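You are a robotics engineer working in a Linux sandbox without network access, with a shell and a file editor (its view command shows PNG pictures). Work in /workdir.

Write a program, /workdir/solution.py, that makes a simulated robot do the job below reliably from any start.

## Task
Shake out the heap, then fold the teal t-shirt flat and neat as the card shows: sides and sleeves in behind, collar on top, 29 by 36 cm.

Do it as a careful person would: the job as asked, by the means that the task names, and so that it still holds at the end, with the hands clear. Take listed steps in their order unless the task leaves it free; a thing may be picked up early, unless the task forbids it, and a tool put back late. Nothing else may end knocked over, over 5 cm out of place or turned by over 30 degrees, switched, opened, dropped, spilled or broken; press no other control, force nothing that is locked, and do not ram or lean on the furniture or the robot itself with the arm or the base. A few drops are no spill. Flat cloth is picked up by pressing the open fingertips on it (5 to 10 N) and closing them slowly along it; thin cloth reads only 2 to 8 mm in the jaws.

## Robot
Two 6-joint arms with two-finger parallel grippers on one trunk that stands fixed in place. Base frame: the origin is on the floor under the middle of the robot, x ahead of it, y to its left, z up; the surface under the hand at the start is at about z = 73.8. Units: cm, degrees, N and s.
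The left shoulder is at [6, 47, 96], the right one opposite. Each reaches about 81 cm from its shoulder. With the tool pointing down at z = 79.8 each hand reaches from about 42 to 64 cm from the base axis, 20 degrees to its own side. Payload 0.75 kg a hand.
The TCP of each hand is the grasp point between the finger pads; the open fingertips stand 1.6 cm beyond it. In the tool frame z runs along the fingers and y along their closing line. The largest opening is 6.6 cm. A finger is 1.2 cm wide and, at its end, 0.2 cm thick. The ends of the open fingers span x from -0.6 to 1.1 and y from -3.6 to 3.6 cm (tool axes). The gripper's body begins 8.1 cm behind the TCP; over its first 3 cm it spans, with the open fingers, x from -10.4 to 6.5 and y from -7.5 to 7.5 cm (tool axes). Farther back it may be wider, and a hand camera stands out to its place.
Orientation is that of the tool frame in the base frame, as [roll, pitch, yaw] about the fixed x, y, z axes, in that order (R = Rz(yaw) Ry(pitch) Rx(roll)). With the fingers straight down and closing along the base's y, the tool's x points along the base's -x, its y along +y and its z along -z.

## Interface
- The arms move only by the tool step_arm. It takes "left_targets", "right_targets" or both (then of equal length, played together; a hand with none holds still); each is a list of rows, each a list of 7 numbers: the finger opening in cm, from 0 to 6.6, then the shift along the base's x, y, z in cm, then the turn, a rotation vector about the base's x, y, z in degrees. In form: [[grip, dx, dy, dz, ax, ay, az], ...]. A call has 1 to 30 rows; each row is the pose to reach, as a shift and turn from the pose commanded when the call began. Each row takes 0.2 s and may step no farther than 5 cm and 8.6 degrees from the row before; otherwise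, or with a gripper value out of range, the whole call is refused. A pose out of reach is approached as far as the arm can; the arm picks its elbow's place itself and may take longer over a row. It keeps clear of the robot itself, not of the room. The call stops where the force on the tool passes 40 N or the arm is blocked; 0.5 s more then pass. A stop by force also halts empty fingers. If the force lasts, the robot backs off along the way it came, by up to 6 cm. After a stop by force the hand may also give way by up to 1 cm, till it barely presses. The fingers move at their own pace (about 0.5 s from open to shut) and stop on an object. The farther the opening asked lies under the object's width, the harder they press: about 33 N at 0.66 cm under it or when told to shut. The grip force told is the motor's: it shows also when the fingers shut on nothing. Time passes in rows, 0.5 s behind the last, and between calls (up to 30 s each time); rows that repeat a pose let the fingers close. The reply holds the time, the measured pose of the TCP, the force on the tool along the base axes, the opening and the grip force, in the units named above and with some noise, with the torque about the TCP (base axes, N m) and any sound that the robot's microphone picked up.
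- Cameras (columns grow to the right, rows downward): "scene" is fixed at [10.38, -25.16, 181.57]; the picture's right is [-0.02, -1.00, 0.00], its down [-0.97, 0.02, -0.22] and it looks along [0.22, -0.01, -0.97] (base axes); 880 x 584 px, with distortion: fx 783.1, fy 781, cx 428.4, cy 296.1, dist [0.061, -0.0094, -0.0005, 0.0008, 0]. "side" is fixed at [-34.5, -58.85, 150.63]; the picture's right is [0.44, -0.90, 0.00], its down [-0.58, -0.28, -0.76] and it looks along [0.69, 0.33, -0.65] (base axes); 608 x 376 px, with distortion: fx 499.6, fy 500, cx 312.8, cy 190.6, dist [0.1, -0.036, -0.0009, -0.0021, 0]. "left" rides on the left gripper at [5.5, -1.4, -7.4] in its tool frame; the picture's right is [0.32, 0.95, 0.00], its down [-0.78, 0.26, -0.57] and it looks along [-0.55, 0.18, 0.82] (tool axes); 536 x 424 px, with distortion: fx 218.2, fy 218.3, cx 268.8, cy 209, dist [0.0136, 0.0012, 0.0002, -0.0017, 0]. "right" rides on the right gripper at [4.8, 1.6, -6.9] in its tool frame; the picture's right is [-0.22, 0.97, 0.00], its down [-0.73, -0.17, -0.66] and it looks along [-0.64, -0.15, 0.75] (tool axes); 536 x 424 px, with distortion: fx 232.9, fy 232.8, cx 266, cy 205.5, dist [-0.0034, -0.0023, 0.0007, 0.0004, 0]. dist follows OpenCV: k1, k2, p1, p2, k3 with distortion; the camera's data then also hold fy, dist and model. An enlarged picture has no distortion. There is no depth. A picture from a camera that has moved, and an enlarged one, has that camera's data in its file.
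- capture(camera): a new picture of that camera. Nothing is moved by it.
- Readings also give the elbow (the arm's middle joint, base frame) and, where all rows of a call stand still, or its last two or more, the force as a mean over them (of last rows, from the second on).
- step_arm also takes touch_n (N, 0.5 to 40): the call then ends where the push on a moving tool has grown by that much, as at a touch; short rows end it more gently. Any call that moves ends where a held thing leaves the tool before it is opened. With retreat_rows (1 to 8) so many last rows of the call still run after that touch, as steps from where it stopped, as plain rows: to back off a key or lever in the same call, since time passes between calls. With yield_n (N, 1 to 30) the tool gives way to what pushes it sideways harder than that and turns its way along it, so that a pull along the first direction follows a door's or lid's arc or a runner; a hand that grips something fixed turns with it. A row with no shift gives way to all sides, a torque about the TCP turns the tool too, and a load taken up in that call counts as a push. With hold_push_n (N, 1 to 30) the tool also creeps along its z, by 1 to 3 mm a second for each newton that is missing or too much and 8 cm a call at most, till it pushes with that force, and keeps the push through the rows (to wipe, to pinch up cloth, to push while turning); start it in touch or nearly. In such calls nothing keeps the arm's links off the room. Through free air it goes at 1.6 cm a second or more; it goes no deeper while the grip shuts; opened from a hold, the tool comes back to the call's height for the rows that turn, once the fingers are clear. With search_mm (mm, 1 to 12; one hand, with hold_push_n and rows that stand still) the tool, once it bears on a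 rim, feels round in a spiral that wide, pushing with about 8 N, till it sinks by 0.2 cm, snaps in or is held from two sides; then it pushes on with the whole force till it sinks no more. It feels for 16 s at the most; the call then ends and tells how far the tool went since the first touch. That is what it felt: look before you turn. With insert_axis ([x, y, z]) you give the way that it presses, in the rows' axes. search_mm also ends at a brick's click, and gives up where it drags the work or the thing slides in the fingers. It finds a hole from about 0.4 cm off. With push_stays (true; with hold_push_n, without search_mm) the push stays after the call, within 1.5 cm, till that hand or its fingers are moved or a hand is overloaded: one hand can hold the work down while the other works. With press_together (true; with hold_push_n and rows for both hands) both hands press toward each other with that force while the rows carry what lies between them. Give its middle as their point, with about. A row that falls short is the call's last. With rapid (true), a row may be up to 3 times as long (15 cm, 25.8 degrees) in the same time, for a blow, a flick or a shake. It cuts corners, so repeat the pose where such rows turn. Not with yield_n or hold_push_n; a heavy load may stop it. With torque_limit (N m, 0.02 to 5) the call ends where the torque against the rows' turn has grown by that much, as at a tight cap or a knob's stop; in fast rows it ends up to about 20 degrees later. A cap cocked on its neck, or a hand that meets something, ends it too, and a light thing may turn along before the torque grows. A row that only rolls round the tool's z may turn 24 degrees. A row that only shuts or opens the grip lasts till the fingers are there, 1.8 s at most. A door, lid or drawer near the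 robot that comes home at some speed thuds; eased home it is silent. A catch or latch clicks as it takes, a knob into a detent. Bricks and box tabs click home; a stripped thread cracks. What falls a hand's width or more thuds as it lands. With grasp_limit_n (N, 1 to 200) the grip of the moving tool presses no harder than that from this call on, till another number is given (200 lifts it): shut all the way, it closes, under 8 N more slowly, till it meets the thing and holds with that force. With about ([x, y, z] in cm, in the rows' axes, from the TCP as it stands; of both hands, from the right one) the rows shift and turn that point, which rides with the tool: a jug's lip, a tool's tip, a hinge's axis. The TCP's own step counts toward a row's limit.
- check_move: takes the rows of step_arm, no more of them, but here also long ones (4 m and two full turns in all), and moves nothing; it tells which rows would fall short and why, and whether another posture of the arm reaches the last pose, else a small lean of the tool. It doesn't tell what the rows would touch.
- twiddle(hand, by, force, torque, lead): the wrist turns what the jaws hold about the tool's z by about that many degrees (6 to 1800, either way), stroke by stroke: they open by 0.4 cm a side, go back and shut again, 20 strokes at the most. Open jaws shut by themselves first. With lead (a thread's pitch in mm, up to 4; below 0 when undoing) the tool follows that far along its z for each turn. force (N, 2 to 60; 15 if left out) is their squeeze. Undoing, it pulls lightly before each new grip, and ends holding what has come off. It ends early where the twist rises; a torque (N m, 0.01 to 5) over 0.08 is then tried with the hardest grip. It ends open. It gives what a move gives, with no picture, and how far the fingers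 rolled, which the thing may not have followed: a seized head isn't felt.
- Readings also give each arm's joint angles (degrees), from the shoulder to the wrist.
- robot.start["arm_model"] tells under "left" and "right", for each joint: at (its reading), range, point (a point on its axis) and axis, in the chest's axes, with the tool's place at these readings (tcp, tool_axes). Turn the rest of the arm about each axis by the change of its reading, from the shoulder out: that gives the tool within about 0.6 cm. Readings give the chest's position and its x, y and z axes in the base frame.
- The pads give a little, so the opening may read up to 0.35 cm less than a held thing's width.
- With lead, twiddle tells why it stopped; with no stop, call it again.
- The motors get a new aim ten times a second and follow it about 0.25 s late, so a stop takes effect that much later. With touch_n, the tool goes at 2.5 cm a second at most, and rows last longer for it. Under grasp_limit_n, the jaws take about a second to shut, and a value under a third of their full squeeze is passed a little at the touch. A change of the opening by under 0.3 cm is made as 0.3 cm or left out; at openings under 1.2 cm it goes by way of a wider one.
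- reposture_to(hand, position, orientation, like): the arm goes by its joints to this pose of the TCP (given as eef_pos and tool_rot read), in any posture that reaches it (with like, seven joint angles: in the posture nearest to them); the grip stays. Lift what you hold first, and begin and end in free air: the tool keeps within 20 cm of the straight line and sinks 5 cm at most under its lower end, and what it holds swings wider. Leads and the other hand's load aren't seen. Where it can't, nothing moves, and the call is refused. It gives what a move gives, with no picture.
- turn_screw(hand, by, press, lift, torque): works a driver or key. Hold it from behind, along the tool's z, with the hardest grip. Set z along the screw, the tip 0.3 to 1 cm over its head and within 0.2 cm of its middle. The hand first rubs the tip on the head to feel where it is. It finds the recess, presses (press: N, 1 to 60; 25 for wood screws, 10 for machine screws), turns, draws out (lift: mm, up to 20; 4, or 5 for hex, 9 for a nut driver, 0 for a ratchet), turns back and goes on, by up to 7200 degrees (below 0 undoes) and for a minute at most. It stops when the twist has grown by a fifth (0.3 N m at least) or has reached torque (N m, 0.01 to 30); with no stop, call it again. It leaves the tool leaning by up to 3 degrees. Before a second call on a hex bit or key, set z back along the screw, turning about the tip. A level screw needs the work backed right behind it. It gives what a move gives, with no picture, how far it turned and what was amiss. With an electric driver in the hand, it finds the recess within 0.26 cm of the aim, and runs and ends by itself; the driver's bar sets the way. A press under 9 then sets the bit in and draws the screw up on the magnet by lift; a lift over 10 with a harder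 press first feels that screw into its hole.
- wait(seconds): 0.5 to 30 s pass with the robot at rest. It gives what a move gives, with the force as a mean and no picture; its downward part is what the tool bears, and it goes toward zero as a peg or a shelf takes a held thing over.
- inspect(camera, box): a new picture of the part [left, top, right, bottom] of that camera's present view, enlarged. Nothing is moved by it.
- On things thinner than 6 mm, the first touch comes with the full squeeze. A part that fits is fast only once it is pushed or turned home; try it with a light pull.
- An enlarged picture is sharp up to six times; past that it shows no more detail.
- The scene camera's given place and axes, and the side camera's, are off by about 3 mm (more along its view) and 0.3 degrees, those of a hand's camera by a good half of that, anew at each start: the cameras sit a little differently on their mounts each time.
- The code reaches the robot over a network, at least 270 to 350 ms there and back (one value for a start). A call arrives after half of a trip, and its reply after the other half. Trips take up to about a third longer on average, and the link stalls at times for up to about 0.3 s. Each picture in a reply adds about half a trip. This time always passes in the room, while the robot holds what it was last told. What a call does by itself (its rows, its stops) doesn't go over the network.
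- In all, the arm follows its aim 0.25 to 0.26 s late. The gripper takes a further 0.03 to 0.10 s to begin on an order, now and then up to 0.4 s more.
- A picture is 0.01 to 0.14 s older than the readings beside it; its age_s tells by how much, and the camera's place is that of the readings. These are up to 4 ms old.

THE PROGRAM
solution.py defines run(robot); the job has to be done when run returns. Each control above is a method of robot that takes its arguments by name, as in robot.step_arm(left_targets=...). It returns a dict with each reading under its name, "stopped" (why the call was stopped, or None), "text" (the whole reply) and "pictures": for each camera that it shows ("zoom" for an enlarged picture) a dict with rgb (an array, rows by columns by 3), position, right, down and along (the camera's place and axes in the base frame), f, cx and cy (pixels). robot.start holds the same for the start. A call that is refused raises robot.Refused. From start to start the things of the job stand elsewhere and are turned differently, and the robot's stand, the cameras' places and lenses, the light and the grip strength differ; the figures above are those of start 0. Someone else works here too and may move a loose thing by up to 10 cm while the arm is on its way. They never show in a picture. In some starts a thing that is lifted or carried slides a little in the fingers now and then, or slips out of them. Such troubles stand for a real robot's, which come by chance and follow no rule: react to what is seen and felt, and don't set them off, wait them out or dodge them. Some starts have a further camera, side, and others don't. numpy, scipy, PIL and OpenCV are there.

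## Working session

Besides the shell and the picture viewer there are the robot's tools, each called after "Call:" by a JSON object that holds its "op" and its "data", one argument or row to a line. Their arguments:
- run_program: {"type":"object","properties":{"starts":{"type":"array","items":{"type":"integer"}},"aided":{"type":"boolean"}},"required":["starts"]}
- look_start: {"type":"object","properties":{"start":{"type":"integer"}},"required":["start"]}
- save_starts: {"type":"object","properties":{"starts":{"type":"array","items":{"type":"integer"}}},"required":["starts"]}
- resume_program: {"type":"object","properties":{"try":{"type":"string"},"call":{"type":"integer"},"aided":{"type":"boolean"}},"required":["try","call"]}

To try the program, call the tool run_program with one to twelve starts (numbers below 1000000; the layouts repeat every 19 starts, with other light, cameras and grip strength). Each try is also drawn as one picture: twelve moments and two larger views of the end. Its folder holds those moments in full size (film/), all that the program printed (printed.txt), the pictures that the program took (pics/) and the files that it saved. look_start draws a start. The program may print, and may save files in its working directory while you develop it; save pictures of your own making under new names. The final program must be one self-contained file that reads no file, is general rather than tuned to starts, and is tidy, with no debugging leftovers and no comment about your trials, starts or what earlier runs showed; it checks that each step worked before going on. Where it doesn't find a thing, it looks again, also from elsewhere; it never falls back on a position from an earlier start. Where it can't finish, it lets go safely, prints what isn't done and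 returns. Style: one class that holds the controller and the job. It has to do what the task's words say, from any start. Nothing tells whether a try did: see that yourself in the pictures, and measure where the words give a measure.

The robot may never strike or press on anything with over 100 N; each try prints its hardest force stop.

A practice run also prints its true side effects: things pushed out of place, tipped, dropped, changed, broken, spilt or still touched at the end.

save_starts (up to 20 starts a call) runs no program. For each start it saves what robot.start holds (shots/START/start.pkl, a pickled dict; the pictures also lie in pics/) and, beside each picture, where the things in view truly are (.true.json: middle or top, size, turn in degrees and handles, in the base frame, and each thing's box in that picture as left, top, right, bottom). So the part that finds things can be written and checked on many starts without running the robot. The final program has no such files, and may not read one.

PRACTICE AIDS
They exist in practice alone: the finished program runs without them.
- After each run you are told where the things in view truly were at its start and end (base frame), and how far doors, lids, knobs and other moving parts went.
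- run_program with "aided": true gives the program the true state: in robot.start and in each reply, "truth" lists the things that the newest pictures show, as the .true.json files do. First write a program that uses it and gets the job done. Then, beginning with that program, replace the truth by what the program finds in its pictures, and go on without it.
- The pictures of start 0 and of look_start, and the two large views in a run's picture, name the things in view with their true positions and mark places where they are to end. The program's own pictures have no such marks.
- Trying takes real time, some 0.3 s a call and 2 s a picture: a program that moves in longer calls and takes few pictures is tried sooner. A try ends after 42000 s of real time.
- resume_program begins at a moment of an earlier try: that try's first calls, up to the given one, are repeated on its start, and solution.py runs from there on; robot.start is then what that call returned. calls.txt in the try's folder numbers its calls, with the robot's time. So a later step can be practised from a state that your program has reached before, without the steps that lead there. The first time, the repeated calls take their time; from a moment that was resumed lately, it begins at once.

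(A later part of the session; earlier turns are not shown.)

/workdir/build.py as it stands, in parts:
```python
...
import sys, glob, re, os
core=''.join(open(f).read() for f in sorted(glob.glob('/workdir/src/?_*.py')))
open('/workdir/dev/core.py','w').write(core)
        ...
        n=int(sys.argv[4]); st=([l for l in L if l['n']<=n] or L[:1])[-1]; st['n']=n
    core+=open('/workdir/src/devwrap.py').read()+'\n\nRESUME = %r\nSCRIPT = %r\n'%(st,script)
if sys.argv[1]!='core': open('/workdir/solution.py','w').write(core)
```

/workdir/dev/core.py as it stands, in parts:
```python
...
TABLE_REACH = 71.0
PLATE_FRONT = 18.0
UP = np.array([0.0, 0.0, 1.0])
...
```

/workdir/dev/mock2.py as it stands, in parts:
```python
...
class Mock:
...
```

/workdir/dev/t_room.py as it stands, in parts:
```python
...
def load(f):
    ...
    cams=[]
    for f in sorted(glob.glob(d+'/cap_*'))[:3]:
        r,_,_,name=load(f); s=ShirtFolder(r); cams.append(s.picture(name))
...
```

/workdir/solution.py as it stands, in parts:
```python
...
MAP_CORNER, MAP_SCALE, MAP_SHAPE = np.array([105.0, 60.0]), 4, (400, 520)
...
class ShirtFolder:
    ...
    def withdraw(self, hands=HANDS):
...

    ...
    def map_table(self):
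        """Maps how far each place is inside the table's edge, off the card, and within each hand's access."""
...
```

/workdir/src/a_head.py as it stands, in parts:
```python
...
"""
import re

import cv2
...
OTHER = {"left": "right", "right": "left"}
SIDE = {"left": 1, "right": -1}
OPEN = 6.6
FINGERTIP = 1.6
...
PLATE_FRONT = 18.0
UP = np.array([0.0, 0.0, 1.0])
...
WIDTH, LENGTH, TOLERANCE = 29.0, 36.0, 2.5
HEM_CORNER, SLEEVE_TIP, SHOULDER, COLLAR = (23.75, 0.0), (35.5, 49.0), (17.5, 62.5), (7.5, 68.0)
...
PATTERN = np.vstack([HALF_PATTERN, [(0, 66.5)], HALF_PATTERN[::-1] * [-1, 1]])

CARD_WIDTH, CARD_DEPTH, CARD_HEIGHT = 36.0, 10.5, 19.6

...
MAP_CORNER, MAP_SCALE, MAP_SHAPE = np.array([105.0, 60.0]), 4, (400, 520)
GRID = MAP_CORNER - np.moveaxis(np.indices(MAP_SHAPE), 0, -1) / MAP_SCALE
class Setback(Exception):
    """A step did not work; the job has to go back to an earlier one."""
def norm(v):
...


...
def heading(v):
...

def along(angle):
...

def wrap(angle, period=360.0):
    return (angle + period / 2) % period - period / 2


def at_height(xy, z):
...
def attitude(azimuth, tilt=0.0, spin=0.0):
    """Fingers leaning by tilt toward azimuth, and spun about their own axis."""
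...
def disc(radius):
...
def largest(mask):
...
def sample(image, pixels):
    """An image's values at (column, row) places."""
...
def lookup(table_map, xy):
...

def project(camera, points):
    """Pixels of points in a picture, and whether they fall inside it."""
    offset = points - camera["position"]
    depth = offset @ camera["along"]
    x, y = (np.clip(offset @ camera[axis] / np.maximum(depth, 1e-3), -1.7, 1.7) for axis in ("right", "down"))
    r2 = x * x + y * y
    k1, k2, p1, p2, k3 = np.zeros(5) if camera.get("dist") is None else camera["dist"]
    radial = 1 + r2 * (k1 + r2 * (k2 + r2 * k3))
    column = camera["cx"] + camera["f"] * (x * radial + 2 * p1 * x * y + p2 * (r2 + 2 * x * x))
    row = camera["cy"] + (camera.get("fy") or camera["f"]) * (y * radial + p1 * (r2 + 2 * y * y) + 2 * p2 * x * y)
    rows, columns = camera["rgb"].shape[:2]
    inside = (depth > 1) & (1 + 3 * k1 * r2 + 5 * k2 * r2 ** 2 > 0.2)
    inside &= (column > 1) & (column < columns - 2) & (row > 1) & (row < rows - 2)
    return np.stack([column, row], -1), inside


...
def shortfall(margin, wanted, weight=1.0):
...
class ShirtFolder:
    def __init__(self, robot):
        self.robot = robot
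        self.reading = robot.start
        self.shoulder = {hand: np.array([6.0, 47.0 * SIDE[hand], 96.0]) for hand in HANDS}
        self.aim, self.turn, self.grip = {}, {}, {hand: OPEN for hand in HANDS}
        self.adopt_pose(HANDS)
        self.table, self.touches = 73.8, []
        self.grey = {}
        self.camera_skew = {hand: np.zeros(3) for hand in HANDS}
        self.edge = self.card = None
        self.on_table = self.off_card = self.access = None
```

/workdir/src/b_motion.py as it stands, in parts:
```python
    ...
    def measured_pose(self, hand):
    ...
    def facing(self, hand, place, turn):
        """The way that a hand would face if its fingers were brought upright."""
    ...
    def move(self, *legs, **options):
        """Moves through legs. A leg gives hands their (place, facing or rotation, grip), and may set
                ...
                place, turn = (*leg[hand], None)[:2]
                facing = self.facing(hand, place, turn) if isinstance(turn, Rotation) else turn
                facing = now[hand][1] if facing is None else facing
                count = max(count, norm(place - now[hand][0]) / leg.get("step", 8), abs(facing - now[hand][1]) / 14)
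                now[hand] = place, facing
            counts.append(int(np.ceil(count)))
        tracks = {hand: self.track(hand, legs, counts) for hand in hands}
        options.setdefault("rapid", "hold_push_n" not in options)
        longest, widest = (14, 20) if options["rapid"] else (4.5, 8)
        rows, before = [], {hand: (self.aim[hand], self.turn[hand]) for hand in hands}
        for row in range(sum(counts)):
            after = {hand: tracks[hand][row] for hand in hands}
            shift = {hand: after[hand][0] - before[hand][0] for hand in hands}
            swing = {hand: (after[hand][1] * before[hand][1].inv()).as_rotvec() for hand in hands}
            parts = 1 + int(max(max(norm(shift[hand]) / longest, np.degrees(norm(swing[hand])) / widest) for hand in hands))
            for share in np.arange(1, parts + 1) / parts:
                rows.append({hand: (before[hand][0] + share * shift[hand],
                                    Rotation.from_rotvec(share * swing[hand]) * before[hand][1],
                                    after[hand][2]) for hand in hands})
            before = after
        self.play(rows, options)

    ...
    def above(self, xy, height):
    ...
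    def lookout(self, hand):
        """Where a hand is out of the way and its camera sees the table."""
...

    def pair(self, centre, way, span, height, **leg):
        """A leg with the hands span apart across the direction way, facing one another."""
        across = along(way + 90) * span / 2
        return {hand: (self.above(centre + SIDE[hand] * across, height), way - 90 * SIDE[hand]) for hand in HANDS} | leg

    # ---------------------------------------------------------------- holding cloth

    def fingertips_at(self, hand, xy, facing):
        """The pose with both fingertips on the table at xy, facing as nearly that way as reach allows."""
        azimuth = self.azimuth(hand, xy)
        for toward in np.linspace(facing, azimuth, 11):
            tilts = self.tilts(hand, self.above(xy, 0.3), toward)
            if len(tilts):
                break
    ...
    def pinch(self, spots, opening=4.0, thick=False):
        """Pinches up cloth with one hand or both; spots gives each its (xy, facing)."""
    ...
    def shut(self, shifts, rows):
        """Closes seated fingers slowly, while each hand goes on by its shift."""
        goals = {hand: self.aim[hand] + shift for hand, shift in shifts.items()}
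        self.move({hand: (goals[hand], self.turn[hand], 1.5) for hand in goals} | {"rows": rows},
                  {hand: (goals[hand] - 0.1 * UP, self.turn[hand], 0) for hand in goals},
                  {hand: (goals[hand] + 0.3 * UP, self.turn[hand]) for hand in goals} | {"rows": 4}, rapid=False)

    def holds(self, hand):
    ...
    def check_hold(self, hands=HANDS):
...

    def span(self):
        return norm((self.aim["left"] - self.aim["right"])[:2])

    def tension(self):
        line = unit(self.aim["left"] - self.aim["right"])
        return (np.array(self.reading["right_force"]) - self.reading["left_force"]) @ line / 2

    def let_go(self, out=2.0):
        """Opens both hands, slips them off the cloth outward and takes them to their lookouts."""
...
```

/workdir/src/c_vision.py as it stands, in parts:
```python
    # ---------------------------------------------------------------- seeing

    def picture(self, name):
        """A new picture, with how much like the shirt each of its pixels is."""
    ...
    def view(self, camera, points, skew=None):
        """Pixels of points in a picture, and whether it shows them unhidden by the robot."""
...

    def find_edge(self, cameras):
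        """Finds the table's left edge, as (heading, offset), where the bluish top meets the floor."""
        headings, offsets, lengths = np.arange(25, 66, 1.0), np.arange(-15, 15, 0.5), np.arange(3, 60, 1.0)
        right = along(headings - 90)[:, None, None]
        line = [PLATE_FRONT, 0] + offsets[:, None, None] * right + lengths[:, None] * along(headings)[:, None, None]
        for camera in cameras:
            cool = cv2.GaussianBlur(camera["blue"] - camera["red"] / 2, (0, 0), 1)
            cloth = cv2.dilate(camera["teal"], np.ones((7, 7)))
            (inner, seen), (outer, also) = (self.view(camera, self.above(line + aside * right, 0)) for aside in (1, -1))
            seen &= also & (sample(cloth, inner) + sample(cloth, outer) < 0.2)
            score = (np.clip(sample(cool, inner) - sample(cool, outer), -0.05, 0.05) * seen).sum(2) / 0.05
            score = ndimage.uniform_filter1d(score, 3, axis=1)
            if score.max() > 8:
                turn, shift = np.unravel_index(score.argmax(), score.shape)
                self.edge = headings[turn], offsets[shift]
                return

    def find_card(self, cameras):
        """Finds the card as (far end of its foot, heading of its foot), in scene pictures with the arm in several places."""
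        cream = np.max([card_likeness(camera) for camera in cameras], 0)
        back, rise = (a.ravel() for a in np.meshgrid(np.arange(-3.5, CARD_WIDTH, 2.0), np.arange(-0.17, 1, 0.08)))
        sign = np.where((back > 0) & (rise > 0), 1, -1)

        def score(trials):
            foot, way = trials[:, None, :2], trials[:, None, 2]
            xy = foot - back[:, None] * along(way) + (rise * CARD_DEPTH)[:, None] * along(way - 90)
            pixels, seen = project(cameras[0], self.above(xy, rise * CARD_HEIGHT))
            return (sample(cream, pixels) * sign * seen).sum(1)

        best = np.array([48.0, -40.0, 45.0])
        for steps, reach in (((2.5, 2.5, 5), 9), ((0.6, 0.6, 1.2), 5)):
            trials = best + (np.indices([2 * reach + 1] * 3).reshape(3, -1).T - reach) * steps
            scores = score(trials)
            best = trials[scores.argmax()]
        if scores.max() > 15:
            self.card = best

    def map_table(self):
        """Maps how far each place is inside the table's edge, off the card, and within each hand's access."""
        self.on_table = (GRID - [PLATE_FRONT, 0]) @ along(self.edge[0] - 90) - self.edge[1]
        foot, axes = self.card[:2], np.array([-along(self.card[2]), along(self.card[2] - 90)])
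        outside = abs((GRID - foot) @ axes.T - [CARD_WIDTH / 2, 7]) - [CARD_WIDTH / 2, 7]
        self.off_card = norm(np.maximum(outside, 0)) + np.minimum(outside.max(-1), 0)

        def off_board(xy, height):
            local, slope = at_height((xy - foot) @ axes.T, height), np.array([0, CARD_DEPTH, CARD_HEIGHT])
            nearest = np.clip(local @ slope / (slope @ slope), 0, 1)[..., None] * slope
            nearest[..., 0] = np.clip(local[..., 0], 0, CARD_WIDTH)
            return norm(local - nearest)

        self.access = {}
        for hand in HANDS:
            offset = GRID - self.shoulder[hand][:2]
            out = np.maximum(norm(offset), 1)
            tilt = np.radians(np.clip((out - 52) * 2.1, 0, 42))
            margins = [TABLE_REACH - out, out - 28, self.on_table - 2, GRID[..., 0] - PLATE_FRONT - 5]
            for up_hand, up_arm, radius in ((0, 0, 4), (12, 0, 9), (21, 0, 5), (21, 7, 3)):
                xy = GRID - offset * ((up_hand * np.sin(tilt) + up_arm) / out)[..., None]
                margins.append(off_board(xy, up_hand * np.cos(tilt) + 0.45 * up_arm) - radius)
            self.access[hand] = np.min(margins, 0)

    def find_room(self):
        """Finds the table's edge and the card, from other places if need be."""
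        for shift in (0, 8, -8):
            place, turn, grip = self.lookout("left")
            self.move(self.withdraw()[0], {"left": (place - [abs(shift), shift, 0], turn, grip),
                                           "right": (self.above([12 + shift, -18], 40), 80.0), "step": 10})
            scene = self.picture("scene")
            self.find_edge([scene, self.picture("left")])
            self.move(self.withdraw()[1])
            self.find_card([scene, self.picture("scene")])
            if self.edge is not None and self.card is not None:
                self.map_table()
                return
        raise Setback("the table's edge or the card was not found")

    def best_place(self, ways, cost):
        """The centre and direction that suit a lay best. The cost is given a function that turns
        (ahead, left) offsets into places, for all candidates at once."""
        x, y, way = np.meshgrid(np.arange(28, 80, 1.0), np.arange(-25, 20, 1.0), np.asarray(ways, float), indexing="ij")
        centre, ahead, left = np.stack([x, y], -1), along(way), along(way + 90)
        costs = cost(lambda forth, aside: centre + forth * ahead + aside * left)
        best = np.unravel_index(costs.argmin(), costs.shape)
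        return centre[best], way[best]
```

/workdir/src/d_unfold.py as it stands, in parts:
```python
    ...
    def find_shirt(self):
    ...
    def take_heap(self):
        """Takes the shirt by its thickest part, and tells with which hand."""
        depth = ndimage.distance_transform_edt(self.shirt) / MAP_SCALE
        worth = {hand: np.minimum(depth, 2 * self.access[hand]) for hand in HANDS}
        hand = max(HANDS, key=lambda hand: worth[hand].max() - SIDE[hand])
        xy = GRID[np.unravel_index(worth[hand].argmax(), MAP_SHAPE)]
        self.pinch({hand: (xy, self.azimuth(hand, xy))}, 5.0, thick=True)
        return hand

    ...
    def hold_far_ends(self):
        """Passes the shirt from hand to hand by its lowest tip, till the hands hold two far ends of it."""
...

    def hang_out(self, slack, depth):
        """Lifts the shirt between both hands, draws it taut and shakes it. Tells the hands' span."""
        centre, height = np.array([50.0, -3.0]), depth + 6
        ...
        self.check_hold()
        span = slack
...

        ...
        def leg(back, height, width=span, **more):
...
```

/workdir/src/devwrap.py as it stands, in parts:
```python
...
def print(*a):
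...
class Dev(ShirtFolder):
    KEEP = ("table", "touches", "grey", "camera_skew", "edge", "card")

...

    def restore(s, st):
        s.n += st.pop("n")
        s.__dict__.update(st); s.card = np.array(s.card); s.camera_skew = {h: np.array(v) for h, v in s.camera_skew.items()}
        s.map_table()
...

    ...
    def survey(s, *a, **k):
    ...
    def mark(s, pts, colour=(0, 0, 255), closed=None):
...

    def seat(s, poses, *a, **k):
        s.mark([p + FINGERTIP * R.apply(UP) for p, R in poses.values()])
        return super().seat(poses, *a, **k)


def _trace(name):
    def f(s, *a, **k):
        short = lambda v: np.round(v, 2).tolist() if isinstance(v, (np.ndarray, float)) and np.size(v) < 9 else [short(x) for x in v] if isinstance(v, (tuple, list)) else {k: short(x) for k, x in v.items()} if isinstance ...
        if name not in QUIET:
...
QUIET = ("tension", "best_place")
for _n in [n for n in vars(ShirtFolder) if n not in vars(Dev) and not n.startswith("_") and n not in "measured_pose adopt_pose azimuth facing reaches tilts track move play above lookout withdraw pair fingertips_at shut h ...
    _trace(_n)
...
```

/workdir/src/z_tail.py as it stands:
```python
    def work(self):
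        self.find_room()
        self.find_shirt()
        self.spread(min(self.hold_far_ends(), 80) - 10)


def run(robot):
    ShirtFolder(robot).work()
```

View /workdir/view/a.png

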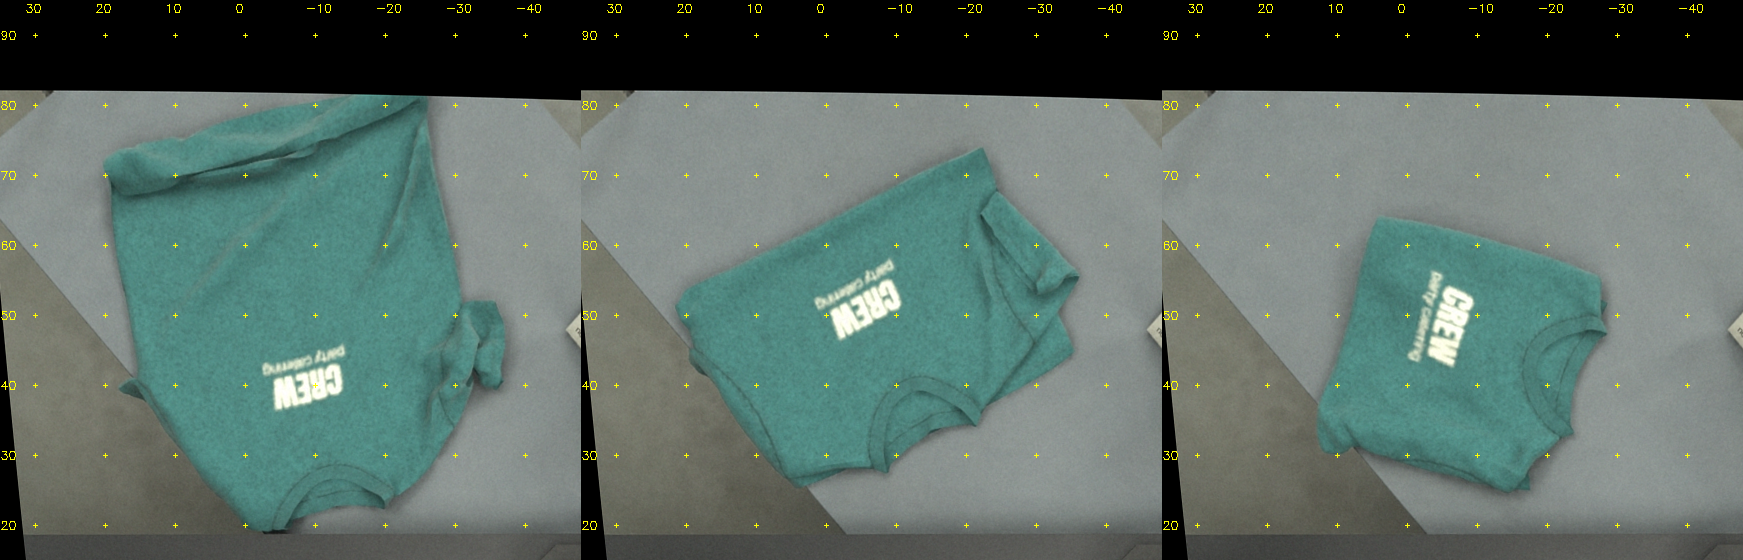

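```bash
cd /workdir && python3 - <<'E'
def sub(p,a,b,n=1):
    s=open(p).read(); assert a in s,(p,a); open(p,'w').write(s.replace(a,b) if n==0 else s.replace(a,b,n))
A,B,C,D='src/a_head.py','src/b_motion.py','src/c_vision.py','src/d_unfold.py'
sub(A,'def project(camera','''def pattern_depth(points):
    """How far points lie inside the flat shirt's outline."""
    edges = np.roll(PATTERN, -1, 0) - PATTERN
    offsets = points[..., None, :] - PATTERN
    shares = np.clip((offsets * edges).sum(-1) / (edges ** 2).sum(-1), 0, 1)
    spanned = (offsets[..., 1] >= 0) != (offsets[..., 1] >= edges[:, 1])
    before = (offsets[..., 0] * edges[:, 1] - offsets[..., 1] * edges[:, 0]) * edges[:, 1] < 0
    return norm(offsets - shares[..., None] * edges).min(-1) * np.where((spanned & before).sum(-1) % 2, 1, -1)


def project(camera''')
sub(A,'def wrap(','''def frame(angle):
    """The rows are the directions ahead and to the left."""
    return along(np.array([angle, angle + 90.0]))


def wrap(''')
sub(A,'''        self.table, self.touches''','''        self.twist = dict.fromkeys(HANDS, 0.0)
        self.table, self.touches''')
sub(B,'''            parts = 1 + int(max(max(norm(shift[hand]) / longest, np.degrees(norm(swing[hand])) / widest) for hand in hands))
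''','''            steepest = {hand: np.interp(norm((after[hand][0] - self.shoulder[hand])[:2]), [50, 60], [14, 5]) for hand in hands}
            parts = 1 + int(max(max(norm(shift[hand]) / longest, abs(shift[hand][2]) / steepest[hand],
                                    np.degrees(norm(swing[hand])) / widest) for hand in hands))
''')
sub(B,'''        longest, widest =''','''        options.setdefault("grasp_limit_n", 200)
        longest, widest =''')
sub(B,'| {"rows": 4}, rapid=False)','| {"rows": 4},\n                  rapid=False, grasp_limit_n=12)')
s=open(B).read(); a=s.index('    def pair('); b=s.index('    # ------',a)
s=s[:a]+'''    def pair(self, centre, way, span, height, **leg):
        """A leg with the hands span apart across the direction way, turned to that line as they took the cloth."""
        for hand in HANDS:
            place = self.above(centre + SIDE[hand] * span / 2 * along(way + 90), height)
            azimuth = self.azimuth(hand, place)
            leg[hand] = place, np.clip(way - 90 * SIDE[hand] + self.twist[hand], azimuth - 125, azimuth + 125)
        return leg

    def sweep(self, origin, way, *stations):
        """Legs for both hands through (ahead of origin, height, span, step) stations."""
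        return [self.pair(origin + ahead * along(way), way, span, height, step=step) for ahead, height, span, step in stations]

'''+s[b:]
a=s.index('    def span('); b=s.index('    def tension(')
s=s[:a]+'''    def note_hold(self):
        """Notes how the hands are turned to the line between them, and tells its centre, way and span."""
        line = (self.aim["left"] - self.aim["right"])[:2]
        way = wrap(heading(line) - 90)
        for hand in HANDS:
            self.twist[hand] = self.facing(hand, self.aim[hand], self.turn[hand]) - way + 90 * SIDE[hand]
        return self.aim["right"][:2] + line / 2, way, norm(line)

'''+s[b:]
open(B,'w').write(s)
sub(C,'''    def find_edge(''','''    def recognise(self, held):
        """Matches the lying shirt with its pattern, folded along the line that the hands held.
        Tells how well they agree, and gives a function for where a pattern point lies and how far clear of the other half."""
        middle, axes, span = held.mean(0), frame(heading(held[0] - held[1])), norm(held[0] - held[1])
        local = np.mgrid[-50:51:2, 1:64:2].reshape(2, -1).T
        local = local[lookup(self.known & (self.on_table > 0), middle + local @ axes) > 0.5]
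        shirt = lookup(self.shirt, middle + local @ axes)
        chart = np.moveaxis(np.mgrid[-45:46, -10:81], 0, -1).astype(float)
        depths = pattern_depth(chart)

        def misfit(ends):
            left, right = ends.reshape(2, 2)
            stretch = span / norm(left - right)
            halves = local * [[[1 / stretch, 1]], [[1 / stretch, -1]]] @ frame(heading(left - right)) + (left + right) / 2
            cover = np.clip(0.5 + sample(depths.T, halves - chart[0, 0]).max(0) / 2, 0, 1)
            odd = shortfall(sample(depths.T, [left, right] - chart[0, 0]), 1, 0.003).sum() + 3 * (stretch - 1.02) ** 2
            return 1 - np.minimum(cover, shirt).sum() / max(np.maximum(cover, shirt).sum(), 1) + odd

        rim = chart[::2, ::2][abs(depths[::2, ::2] - 1.9) < 0.9]
        trials = [np.append(left, right) for left in rim[rim[:, 0] > 0] for right in rim if abs(norm(left - right) / span - 0.98) < 0.08]
        trials = sorted(trials, key=misfit)[:3] or [np.append(HEM_CORNER, np.multiply(SLEEVE_TIP, [-1, 1]))]
        best = min((optimize.minimize(misfit, trial, method="Nelder-Mead", options={"maxfev": 120}) for trial in trials),
                   key=lambda result: result.fun)
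        left, right = best.x.reshape(2, 2)

        def locate(point):
            fold = frame(heading(left - right))
            on, off = fold @ (point - (left + right) / 2)
            clear = 5.0 if abs(off) < 4 else -pattern_depth(point - 2 * off * fold[1])
            return middle + [on * span / norm(left - right), abs(off)] @ axes, float(clear)

        return 1 - best.fun, locate

    def rim_spot(self, xy, roam):
        """A place just inside the outline near xy, at a corner if there is one within about roam."""
        filled = cv2.filter2D(self.shirt.astype(np.float32), -1, disc(5) / disc(5).sum())
        rim = self.shirt & ndimage.binary_dilation(self.known & ~self.shirt)
        tip = GRID[rim][np.argmin(filled[rim] + 0.25 * norm(GRID[rim] - xy) / roam)]
        inward = GRID[self.shirt & (norm(GRID - tip) < 5)].mean(0) - tip
        return tip + 0.9 * inward

    def find_print(self, way):
        """The middle of the print's top edge and the direction from collar to hem, which is roughly way."""
        ink = self.bare & largest(cv2.dilate(self.bare.astype(np.uint8), disc(1.0)))
        if ink.sum() < 20 * MAP_SCALE ** 2:
            return None
        points = GRID[ink]
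        ways = way + np.arange(-25, 25, 0.5)
        way = ways[np.argmin([np.std(points @ along(trial)) for trial in ways])]
        down, across = frame(way) @ points.T
        top = np.percentile(down, 3)
        return [top, np.percentile(across[down < top + 4], [2, 98]).mean()] @ frame(way), way

    def reach_of_cloth(self, start, way):
        """How far the shirt goes on from start in the direction way."""
        steps = np.arange(0, 60, 0.1)
        return float(steps[np.argmax(lookup(self.shirt, start + steps[:, None] * along(way)) < 0.5)])

    def find_edge(''')
s=open(D).read(); a=s.index('    def hang_out(')
s=s[:a]+'''    def hang_out(self, rest, height):
        """Lifts the shirt between both hands, draws it taut and shakes it. Tells the hands' span."""
        self.note_hold()
        self.move({hand: (at_height(self.aim[hand], max(self.aim[hand][2], self.table + 18)),) for hand in HANDS} | {"step": 4.5})
        self.check_hold()
        centre = np.array([54.0, -4.0])
        legs = [self.pair(centre, 0, 0.85 * rest, height - 8)]
        for span in rest * np.array([0.92, 1.0, 1.08]):
            self.move(*legs, self.pair(centre, 0, span, height, step=4))
            legs = []
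            if self.tension() > 3.5:
                break
        self.move(*[self.pair(centre, 0, span, height + rise, step=11) for rise in (4, -6, 4, -6, 2)])
        self.check_hold()
        return span

    def spread(self, rest, hem_side=0):
        """Lays the shirt flat from any two held points, and tells where these end.
        Where one is a hem corner, hem_side is its side, and the other corner is laid within reach."""
        span = self.hang_out(rest, 54)
        half = span / 2.16

        def cost(place):
            costs = (sum(shortfall(lookup(self.access[hand], place(0, SIDE[hand] * half)), 2.5, 4) for hand in HANDS)
                     + sum(shortfall(lookup(self.on_table, place(*spot)), 3, 0.3) for spot in ((-38, 14), (-20, half - 8)))
                     + sum(shortfall(lookup(self.off_card, place(*spot)), 5, 0.6) for spot in ((-38, -16), (-20, 5 - half)))
                     + shortfall(place(-42, 0)[..., 0], 30, 0.3))
            if hem_side:
                hand = "right" if hem_side > 0 else "left"
                costs += shortfall(lookup(self.access[hand], place(-37, hem_side * (half - 22))), 7, 0.6)
            return costs

        centre, way = self.best_place(range(-20, 31, 2), cost)
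        self.move(self.pair(centre - 47 * along(way), way, span, 48), {"rows": 2},
                  *self.sweep(centre, way, (-41, 43, span, 3), (-6, 9, span, 4.5), (-1, 4, span - 3, 3), (0, 2.8, 2 * half, 1.5)))
        self.check_hold()
        held = np.array([self.measured_pose(hand)[0][:2] for hand in HANDS])
        self.let_go()
        self.find_shirt()
        return held

    def can_pinch(self, spots):
        arms = [np.linspace(self.shoulder[hand][:2], spots[hand], 30) for hand in HANDS]
        return norm(arms[0][:, None] - arms[1]).min() > 14 and all(lookup(self.access[hand], spots[hand]) > 0 for hand in HANDS)

    def next_hold(self, held):
        """Chooses two free points of the spread shirt: the hem's corners, or else one of them and a point
        that will lay the other one free. Tells the hand for that corner, both places and the other point."""
        agreement, locate = self.recognise(held)
        if agreement < 0.72:
            raise Setback("the spread shirt was not recognised")
        for partner in HEM_CORNER, SHOULDER, COLLAR, SLEEVE_TIP:
            for hand, side in itertools.product(HANDS, (1, -1)):
                points = {hand: np.multiply(HEM_CORNER, [side, 1]), OTHER[hand]: np.multiply(partner, [-side, 1])}
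                found = {holder: locate(point) for holder, point in points.items()}
                if min(clear for _, clear in found.values()) > 0:
                    spots = {holder: self.rim_spot(found[holder][0], 6 if points[holder][1] > 55 else 16) for holder in HANDS}
                    if self.can_pinch(spots):
                        return hand, spots, partner
        raise Setback("no hem corner lies free")

    def hold_hem(self):
        """Shakes the shirt out, till each hand holds a corner of its hem."""
        held = self.spread(min(self.hold_far_ends(), 78) - 2)
        for _ in range(3):
            hand, spots, partner = self.next_hold(held)
            self.pinch({holder: (xy, self.azimuth(holder, xy)) for holder, xy in spots.items()})
            if partner == HEM_CORNER:
                return
            held = self.spread(norm(np.multiply(partner, [-1, 1]) - HEM_CORNER) - 5, SIDE[hand])
        raise Setback("the hem's corners did not come free")

    def change_hands(self, span):
        """Puts the hem's corners down where both hands reach them, and takes each with the other hand."""
        self.move(self.pair(np.array([44.0, -18.0]), 65, span - 4, 62), self.pair(np.array([45.0, -21.0]), 75, span - 6, 45),
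                  self.pair(np.array([44.0, -21.0]), 80, span - 8, 20, step=6), self.pair(np.array([42.0, -6.0]), 88, 32, 7, step=4),
                  self.pair(np.array([41.5, -1.5]), 90, 29, 2.8, step=2))
        self.check_hold()
        spots = {OTHER[hand]: self.aim[hand][:2] for hand in HANDS}
        self.let_go(0.5)
        self.find_shirt()
        spots = {hand: self.rim_spot(xy + [0, 2], 6) for hand, xy in spots.items()}
        self.pinch({hand: (xy, self.azimuth(hand, xy)) for hand, xy in spots.items()})

    def lay_open(self):
        """Lays the shirt down from its hem, front up and collar near. Tells the direction from collar to hem."""
        def cost(place):
            return (sum(shortfall(lookup(self.access[hand], place(33, SIDE[hand] * 22)), 4, 2)
                        + shortfall(lookup(self.access[hand], place(47, SIDE[hand] * 23)), -3, 0.5) for hand in HANDS)
                    + shortfall(lookup(self.on_table, place(26, 24)), 3) + shortfall(lookup(self.on_table, place(4, 16)), 0, 0.3)
                    + sum(shortfall(lookup(self.off_card, place(*spot)), 3) for spot in ((8, -23), (16, -30), (24, -30)))
                    + sum(shortfall(place(-2, aside)[..., 0], 23, 3) for aside in (-10, 10)))

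        collar, way = self.best_place(range(-10, 31, 2), cost)
        for _ in range(3):
            span = self.hang_out(2 * HEM_CORNER[0] - 4, 70)
            self.move(self.pair(collar - 4 * along(way), way, span, 69), {"rows": 3},
                      *self.sweep(collar, way, (1, 63, span, 3), (44, 21, span, 4.5)))
            self.check_hold()
            self.survey(hands=())
            body = collar + np.mgrid[10:34, -16:17].reshape(2, -1).T @ frame(way)
            if lookup(self.known & ~self.shirt, body).mean() > 0.1:
                raise Setback("the shirt did not hang open from its hem")
            if self.find_print(way):
                self.move(*self.sweep(collar, way, (48, 13, span - 2, 4)))
                self.let_go()
                return way
            self.move(self.pair(collar + 22 * along(way), way, span, 58))
            self.change_hands(span)
        raise Setback("the shirt's front did not come up")

'''
open(D,'w').write(s)
sub(A,'import re\n','import itertools\nimport re\n')
open('src/e_fold.py','w').write('''    # ---------------------------------------------------------------- folding

    def look_at_front(self, way):
        self.find_shirt()
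        found = self.find_print(way)
        if not found:
            raise Setback("the print is not on top")
        return found

    def fold_across(self, way):
        """Takes the open shirt by its sides and lays it down with the hem's half behind."""
        origin, way = self.look_at_front(way)
        middle = origin + PRINT_TO_CREASE * along(way)
        sides = {hand: self.reach_of_cloth(middle, way + 90 * SIDE[hand]) for hand in HANDS}
        if not all(19 < side < 30 for side in sides.values()):
            raise Setback("the shirt's sides do not lie open")
        self.pinch({hand: (middle + (min(sides[hand], 25) - 2.2) * along(way + 90 * SIDE[hand]), way - 90 * SIDE[hand])
                    for hand in HANDS}, 3.5)
        centre, way, rest = self.note_hold()
        self.move(*self.sweep(centre, way, (-2, 10, rest + 1, 4), (-8, 42, rest + 4, 6), (-8, 36, rest + 4, 8), (-8, 43, rest + 4, 8)))
        self.check_hold()

        def cost(place):
            shoulder = place(1.5, WIDTH / 2)
            return (sum(shortfall(lookup(self.access[hand], place(34, SIDE[hand] * 22)), 1, 2) for hand in HANDS)
                    + shortfall(lookup(self.on_table, shoulder), 5, 2) + shortfall(shoulder[..., 0], 28, 2)
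                    + shortfall(-norm(shoulder - self.shoulder["right"][:2]), -52)
                    + sum(shortfall(lookup(self.off_card, place(*spot)), 4, 0.6) for spot in ((1, -24), (10, -30), (18, -30))))

        collar, way = self.best_place(range(10, 41, 2), cost)
        self.move(self.pair(collar - 3 * along(way), way, rest + 4, 38, step=6), {"rows": 2},
                  *self.sweep(collar, way, (4, 32, rest + 4, 3), (28, 9, rest + 3, 4), (33, 3.5, rest + 1, 3), (34, 2.4, rest, 1)))
        self.check_hold()
        self.let_go()
        return way

    def scoop(self, way):
        """Takes all layers along the line of the left fold: at the shoulder, where they lie open, and at the crease."""
        origin, way = self.look_at_front(way)
        middle, ahead = origin + HELD_LINE * along(way + 90), along(way)
        to_shoulder, to_crease = (self.reach_of_cloth(middle, way + turn) for turn in (180, 0))
        if not 29 < to_shoulder + to_crease < 38:
            raise Setback("the fold across is not where it should be")
        turn = attitude(way, 10, 90)
        outer_tip = self.above(middle - (to_shoulder + 1.2) * ahead, 0)
        self.seat({"left": self.fingertips_at("left", middle + (to_crease - 1.8) * ahead, way - 90),
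                   "right": (outer_tip - turn.apply([0, OPEN / 2 + 0.2, FINGERTIP]), turn)}, {"left": 4.5, "right": OPEN})
        self.shut({"left": -0.3 * UP, "right": at_height(1.8 * ahead, -0.4)}, 8)

    def fold_sides(self):
        """Lays the far side down, the front back over it, and the held side in under it."""
        centre, way, rest = self.note_hold()
        span = rest + 2.5
        self.move(*self.sweep(centre, way, (0, 12, rest + 1, 3), (5, 35, span, 6)))
        self.check_hold()

        def cost(place):
            return (sum(shortfall(lookup(self.access[hand], place(ahead, SIDE[hand] * 14)), margin)
                        for hand in HANDS for ahead, margin in ((0, 7), (30, 0)))
                    + shortfall(lookup(self.off_card, place(10, -22)), 6))

        edge, way = self.best_place(range(-10, 21, 2), cost)
        self.move(*self.sweep(edge, way, (0, 56, span, 6), (0, 52, span, 8), (0, 58, span, 8)), {"rows": 2},
                  *self.sweep(edge, way, (1, 53, span, 6), (5, 49, span, 3), (11, 46, span, 3), (30, 29.5, span, 4), (29.5, 26.5, span, 3),
                              (22, 24, span, 4), (9, 11.5, span, 4), (2, 5, span - 1, 3), (0, 3, rest, 1.5)))
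        self.check_hold()
        self.let_go()
        return way + 90

''')
sub(A,'CARD_WIDTH, CARD','PRINT_TO_CREASE, HELD_LINE = 15.5, 14.0\n\nCARD_WIDTH, CARD')
open('src/z_tail.py','w').write('''    def work(self):
        self.find_room()
        for _ in range(2):
            try:
                self.hold_hem()
                self.scoop(self.fold_across(self.lay_open()))
                self.look_at_front(self.fold_sides())
                return
            except Setback as setback:
                print(f"Starting over: {setback}")


def run(robot):
    ShirtFolder(robot).work()
''')
sub(D,'''        depth = ndimage.dist''','''        if any(norm(self.aim[hand] - self.lookout(hand)[0]) > 3 for hand in HANDS):
            self.let_go(0)
        self.find_shirt()
        depth = ndimage.dist''')
sub(C,'np.arange(28, 80, 1.0)','np.arange(22, 80, 1.0)')
W='src/devwrap.py'
sub(W,'''    def seat(s,''','''    def recognise(s, held):
        ag, locate = super().recognise(held)
        print("< recognise", held.round(1).tolist(), round(ag, 3), [np.round(np.append(*locate(np.array(p))), 1).tolist() for p in (HEM_CORNER, (-23.75, 0))])
        s.mark([locate(p)[0] for a, b in zip(PATTERN, np.roll(PATTERN, -1, 0)) for p in np.linspace(a, b, 12)], (255, 255, 255), True)
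        return ag, locate

    def seat(s,''')
sub(W,'"edge", "card")','"edge", "card", "twist")')
sub(W,'find_shirt let_go"','find_shirt let_go sweep rim_spot can_pinch"')
E
python3 build.py dev; cat > /tmp/t.py <<'E'
import sys,glob,os,time,runpy; sys.path.insert(0,'/workdir/dev')
import mock2, numpy as np
os.makedirs('/tmp/mock',exist_ok=True); os.chdir('/tmp/mock'); os.system('rm -f *')
G=runpy.run_path('/workdir/solution.py')
for st,call,held in ((5,38,[[73.5,36.3],[73.5,-40]]),(9,40,[[73.3,34.6],[73.5,-38.9]]),(13,36,[[71.4,26.6],[74.2,-39]])):
    run='023_start%d'%st
    s=G['Dev'](mock2.Mock(run,call)); S=[eval(l[6:]) for l in open('/workdir/runs/%s/log.txt'%run) if l.startswith('STATE')][-1]; print(S['camera_skew']); s.restore(S)
    s.survey(); t=time.time()
    print(s.next_hold(np.array(held)), time.time()-t)
E
python3 /tmp/t.py; grep recog /tmp/mock/log.txt; python3 sheet.py view/a.png 3 600 /tmp/mock/dbg*
```

```text
{'left': [-1.647, 0.477, 2.392], 'right': [-2.134, 1.971, -1.271]}
('left', {'left': array([71.175     , 34.92739362]), 'right': array([ 58.88241206, -33.62726131])}, (17.5, 62.5)) 0.10851073265075684
{'left': [-2.418, -1.309, 0.581], 'right': [-2.081, 1.221, 1.868]}
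('right', {'left': array([60.6747561 , 26.12280488]), 'right': array([ 73.03544669, -38.46822767])}, (17.5, 62.5)) 0.14795684814453125
{'left': [-2.52, -0.044, -6.546], 'right': [-3.149, 1.831, -1.415]}
('left', {'left': array([70.45889831, 28.96377119]), 'right': array([37.3320442 , 13.71450276])}, (23.75, 0.0)) 0.21283316612243652
< recognise [[73.5, 36.3], [73.5, -40.0]] 0.873 [[71.4, 39.0, 5.0], [38.9, 3.3, -6.1]]
< recognise [[73.3, 34.6], [73.5, -38.9]] 0.891 [[37.7, -7.8, -4.0], [70.3, -42.8, 5.0]]
< recognise [[71.4, 26.6], [74.2, -39.0]] 0.924 [[66.4, 33.7, 3.8], [33.2, 13.2, 20.6]]
```

View /workdir/view/a.png

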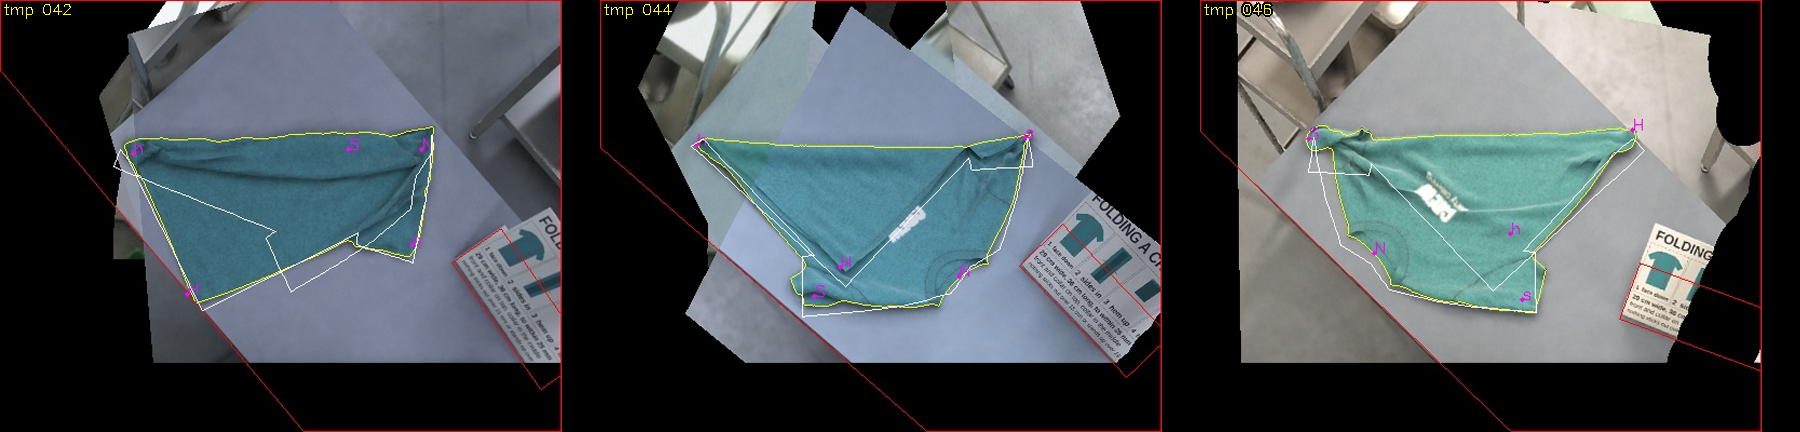

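```bash
cd /workdir && cat > dev/t_dry.py <<'E'
import sys,glob,os,time,runpy; sys.path.insert(0,'/workdir/dev')
import mock2, numpy as np
os.makedirs('/tmp/mock',exist_ok=True); os.chdir('/tmp/mock'); os.system('rm -f *')
G=runpy.run_path('/workdir/solution.py'); globals().update({k:v for k,v in G.items() if k[0]!='_' and k!='print'})
ROOMS={1:((47,-2),(53.6,-35,35)),13:((40,-.5),(44.3,-44.4,35)),15:((37,0),(32.3,-45,45)),5:((49,.5),(43.6,-36.9,44)),9:((46,-1),(31.8,-36.9,68.6)),35:((43,1.5),(56.8,-40,26)),0:((39,2),(47,-46,40))}
for k,(edge,card) in ROOMS.items():
    class T(Dev):
        def best_place(s,*a):
            s.bp=super().best_place(*a); out.append((s.bp[0].tolist(),float(s.bp[1]))); return s.bp
        def survey(s,*a,**k): s.shirt=s.known=np.ones(MAP_SHAPE,bool)
        def rim_spot(s,xy,roam): return xy-[0,2]
        def find_print(s,way):
            s.k+=1
            return None if s.k==1 else (s.bp[0]+19*along(s.bp[1]),s.bp[1])
        def reach_of_cloth(s,start,way):
            d=abs(wrap(way-s.bp[1])); return 15.5 if d<10 else 17 if d>170 else 24
    out=[]; s=T(mock2.Mock('0')); s.k=0; s.edge,s.card=edge,np.array(card); s.map_table(); s.move(*s.withdraw())
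    for side in (1,-1):
        s.pinch({h:(xy,s.azimuth(h,xy)) for h,xy in zip(HANDS,np.array([[71,35.],[59,-33]] if side>0 else [[60,26.],[73,-38]]))})
        s.spread(70,side)
    s.pinch({h:(xy,s.azimuth(h,xy)) for h,xy in zip(HANDS,np.array([[70,29.],[37,8]]))})
    s.scoop(s.fold_across(s.lay_open())); s.fold_sides()
    print(k,out,round(s.reading['clock']))
E
python3 dev/t_dry.py 2>&1 | cut -c1-220 | head -50
```

```text
1 [([69.0, -24.0], 8.0), ([73.0, 3.0], 0.0), ([25.0, -3.0], 0.0), ([31.0, -12.0], 20.0), ([32.0, -12.0], 8.0)] 180
13 [([72.0, -13.0], 4.0), ([71.0, -2.0], -4.0), ([25.0, -9.0], 0.0), ([31.0, -17.0], 16.0), ([33.0, -15.0], 12.0)] 181
15 [([72.0, -13.0], 4.0), ([71.0, -3.0], -4.0), ([25.0, -9.0], 0.0), ([30.0, -19.0], 12.0), ([34.0, -19.0], 16.0)] 181
5 [([73.0, -5.0], 2.0), ([72.0, 1.0], -2.0), ([25.0, -5.0], 0.0), ([31.0, -13.0], 20.0), ([35.0, -13.0], 10.0)] 180
9 [([72.0, -13.0], 4.0), ([72.0, 1.0], -2.0), ([25.0, -7.0], 0.0), ([32.0, -14.0], 20.0), ([36.0, -9.0], 6.0)] 180
35 [([74.0, -4.0], 2.0), ([73.0, 1.0], 0.0), ([25.0, -9.0], 0.0), ([32.0, -14.0], 20.0), ([34.0, -18.0], 16.0)] 180
0 [([72.0, -13.0], 4.0), ([72.0, -2.0], -2.0), ([26.0, -14.0], 4.0), ([31.0, -16.0], 16.0), ([34.0, -19.0], 16.0)] 180
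```

```bash
cd /workdir && cat > dev/ed.py <<'E'
A,B,C,D,F,Z,W=('/workdir/src/'+n for n in ('a_head.py','b_motion.py','c_vision.py','d_unfold.py','e_fold.py','z_tail.py','devwrap.py'))
def sub(p,a,b,n=1):
    s=open(p).read(); assert a in s,(p,a); open(p,'w').write(s.replace(a,b) if n==0 else s.replace(a,b,n))
def cut(p,start,end,new):
    s=open(p).read(); a=s.index(start); b=s.index(end,a+1) if end else len(s); open(p,'w').write(s[:a]+new+s[b:])
E
python3 - <<'E'
import sys; sys.path.insert(0,'dev'); from ed import *
cut(C,'    def find_edge(','    def find_card(','''    def find_edge(self, cameras, start, ways):
        """Finds an edge that passes near start, as (x, y, way), with the bluish table top to its right."""
        offsets, lengths = np.arange(-18, 18, 0.5), np.arange(3, 60, 1.0)
        right = along(ways - 90)[:, None, None]
        line = start + offsets[:, None, None] * right + lengths[:, None] * along(ways)[:, None, None]
        for camera in cameras:
            cool = cv2.GaussianBlur(camera["blue"] - camera["red"] / 2, (0, 0), 1)
            cloth = cv2.dilate(camera["teal"], np.ones((7, 7)))
            (inner, seen), (outer, also) = (self.view(camera, self.above(line + aside * right, 0)) for aside in (1, -1))
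            seen &= also & (sample(cloth, inner) + sample(cloth, outer) < 0.2) & (sample(cool, inner) > -0.06)
            score = (np.clip(sample(cool, inner) - sample(cool, outer), -0.05, 0.05) * seen).sum(2) / 0.05
            score = ndimage.uniform_filter1d(score, 3, axis=1)
            if score.max() > 8:
                turn, shift = np.unravel_index(score.argmax(), score.shape)
                return np.append(start + offsets[shift] * along(ways[turn] - 90), ways[turn])
        raise Setback("an edge of the table was not found")

''')
sub(C,'''        if scores.max() > 15:
            self.card = best
''','''        if scores.max() < 15:
            raise Setback("the card was not found")
        return best
''')
sub(C,'''self.on_table = (GRID - [PLATE_FRONT, 0]) @ along(self.edge[0] - 90) - self.edge[1]''','''self.on_table = np.min([(GRID - edge[:2]) @ along(edge[2] - 90) for edge in self.edges], 0)''')
cut(C,'    def find_room(',None,'''    def find_room(self):
        """Finds the table's edges and the card. Each time it is called, the hands look from another place."""
        shift = next(self.viewpoints)
        place, turn, grip = self.lookout("left")
        self.move(self.withdraw()[0], {"left": (place - [abs(shift), shift, 0], turn, grip),
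                                       "right": (self.above([12 + shift, -18], 40), 80.0), "step": 10})
        cameras = [self.picture("scene"), self.picture("left")]
        self.edges = [self.find_edge(cameras, np.array([PLATE_FRONT, 0]), np.arange(25, 66, 1.0))]
        for length in (68, 78):
            start, way = self.edges[-1][:2], self.edges[-1][2]
            self.edges.append(self.find_edge(cameras, start + length * along(way), np.array([way - 90])))
        self.move(self.withdraw()[1])
        self.card = self.find_card([cameras[0], self.picture("scene")])
        self.map_table()

    def best_place(self, usual, cost):
        """The place and direction near the usual (x, y, way) that suit a lay best. The cost is given a
        function that turns (ahead, left) offsets into places, for all candidates at once."""
        changes = np.mgrid[-12:13, -14:15, -20:21:2].reshape(3, -1).T
        centre, way = usual[:2] + changes[:, :2] * 1.0, usual[2] + changes[:, 2] * 1.0
        costs = cost(lambda ahead, left: centre + ahead * along(way) + left * along(way + 90))
        best = np.argmin(costs + changes ** 2 @ [0.03, 0.03, 0.01])
        return centre[best], way[best]

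''')
sub(A,'self.edge = self.card','self.edges = self.card')
sub(W,'"edge", "card"','"edges", "card"'); sub(W,'s.card = np.array(s.card);','s.card = np.array(s.card); s.edges = np.array(s.edges);')
sub(D,'range(-20, 31, 2)','(71, -3, 0)'); sub(D,'range(-10, 31, 2)','(26, -10, 8)')
sub(F,'range(10, 41, 2)','(31, -14, 24)'); sub(F,'range(-10, 21, 2)','(36, -7, 0)')
sub(D,'shortfall(place(-42, 0)[..., 0], 30, 0.3)','shortfall(place(-40, 0)[..., 0], 28, 0.5)')
sub(Z,'''        self.find_room()
        for _ in range(2):
            try:
''','''        for _ in range(2):
            try:
                if self.access is None:
                    self.find_room()
''')
p='dev/t_room.py'
cut(p,'    for f in sorted(glob.glob(d+',None,'''    for f in sorted(glob.glob(d+'/cap_*'))[:2]:
        r,_,_,name=load(f); s=ShirtFolder(r); cams.append(s.picture(name))
    out=[]
    e0=s.find_edge(cams,np.array([18.,0]),np.arange(25,66.))
    for c in cams:
        o=[]
        for start,way,ax in ((e0[:2]+68*along(e0[2]),e0[2]-90,0),(e0[:2]+68*along(e0[2])+78*along(e0[2]-90),e0[2]-180,-90)):
            try: o.append(round(float((s.find_edge([c],start,np.array([way]))[:2]-e0[:2])@along(e0[2]+ax)),1))
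            except Setback: o.append(None)
        out.append(o)
    print(d.split('start')[-1], e0.round(1), out)
''')
p='dev/t_dry.py'
sub(p,'s.edge,s.card=edge,np.array(card)','p0=[18,0]+edge[1]*along(edge[0]-90); s.edges,s.card=[np.append(p0+d,edge[0]-a) for d,a in ((0,0),(67*along(edge[0]),90),(68*along(edge[0]-90),180))],np.array(card)')
E
python3 build.py dev; python3 dev/t_room.py 022; python3 dev/t_dry.py 2>&1 | cut -c1-220 | head -50
```

```text
1 [16.5  1.4 47. ] [[67.5, 70.0], [73.0, None]]
12 [16.5  1.3 50. ] [[69.0, None], [70.0, 94.0]]
13 [17.7  0.4 40. ] [[65.5, 69.5], [73.0, 90.0]]
14 [16.5  1.4 47. ] [[70.5, 70.0], [68.5, 79.5]]
15 [18.  0. 37.] [[67.0, 70.0], [71.0, 90.0]]
17 [16.5  1.3 49. ] [[None, 70.0], [70.0, 75.0]]
3 [18.3 -0.4 44. ] [[68.0, 69.0], [71.5, 75.0]]
35 [19.  -1.1 43. ] [[None, 69.5], [68.0, 96.0]]
4 [18.3 -0.4 37. ] [[67.0, 70.0], [64.0, 65.5]]
5 [18.4 -0.3 49. ] [[None, None], [67.0, 72.5]]
7 [17.   1.1 44. ] [[None, None], [65.5, 76.5]]
9 [17.3  0.7 46. ] [[65.5, 69.5], [65.5, 87.0]]
1 [([71.0, 3.0], 4.0), ([70.0, 4.0], 4.0), ([26.0, -5.0], 6.0), ([31.0, -12.0], 20.0), ([36.0, -7.0], 2.0)] 180
13 [([67.0, -10.0], -6.0), ([69.0, -4.0], -6.0), ([27.0, -10.0], 8.0), ([32.0, -15.0], 22.0), ([36.0, -11.0], 6.0)] 180
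15 [([70.0, -4.0], 6.0), ([69.0, -5.0], -6.0), ([27.0, -10.0], 8.0), ([32.0, -15.0], 22.0), ([37.0, -12.0], 8.0)] 181
5 [([71.0, -4.0], -2.0), ([71.0, -1.0], -4.0), ([27.0, -9.0], 8.0), ([31.0, -13.0], 20.0), ([36.0, -9.0], 4.0)] 180
9 [([68.0, -8.0], -6.0), ([70.0, -2.0], -4.0), ([27.0, -10.0], 8.0), ([32.0, -15.0], 22.0), ([36.0, -7.0], 2.0)] 180
35 [([71.0, -3.0], 6.0), ([71.0, 1.0], 2.0), ([27.0, -10.0], 8.0), ([32.0, -14.0], 20.0), ([37.0, -12.0], 8.0)] 180
0 [([70.0, -5.0], 8.0), ([69.0, -5.0], -6.0), ([27.0, -10.0], 8.0), ([32.0, -15.0], 22.0), ([37.0, -14.0], 10.0)] 181
```

```bash
cd /workdir && python3 - <<'E'
import sys; sys.path.insert(0,'dev'); from ed import *
cut(C,'        self.edges = [self.find_edge(','        self.move(self.withdraw()[1])','''        left = self.find_edge(cameras, np.array([PLATE_FRONT, 0]), np.arange(25, 66, 1.0))
        far = self.find_edge(cameras, left[:2] + TABLE_WIDTH * along(left[2]), left[2:] - 90)
        self.edges = left, far, left + [*TABLE_WIDTH * along(left[2] - 90), 180]
''')
sub(A,'PLATE_FRONT = 18.0','TABLE_WIDTH, PLATE_FRONT = 70.0, 18.0')
sub(A,'        self.edges = self.card','        self.viewpoints = itertools.cycle((0, 8, -8))\n        self.edges = self.card')
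sub(W,'''        return super().seat(poses, *a, **k)''','''        return super().seat(poses, *a, **k)

    def shut(s, shifts, rows):
        if rows == 8:
            s.picture("right")
        return super().shut(shifts, rows)''')
sub(D,'for _, clear in found.values()) > 0:','for _, clear in found.values()) > 1:')
E
cat > dev/s_full.py <<'E'
try:
    s.find_room(); s.hold_hem(); s.scoop(s.fold_across(s.lay_open())); s.look_at_front(s.fold_sides()); print("END", s.truth["top_z"] - s.table)
finally:
    s.survey(())
E
python3 build.py dev dev/s_full.py; python3 dev/mock2.py 023_start5 | tail
```

```text
EXC Setback("the hem's corners did not come free") ['hold_hem']
```

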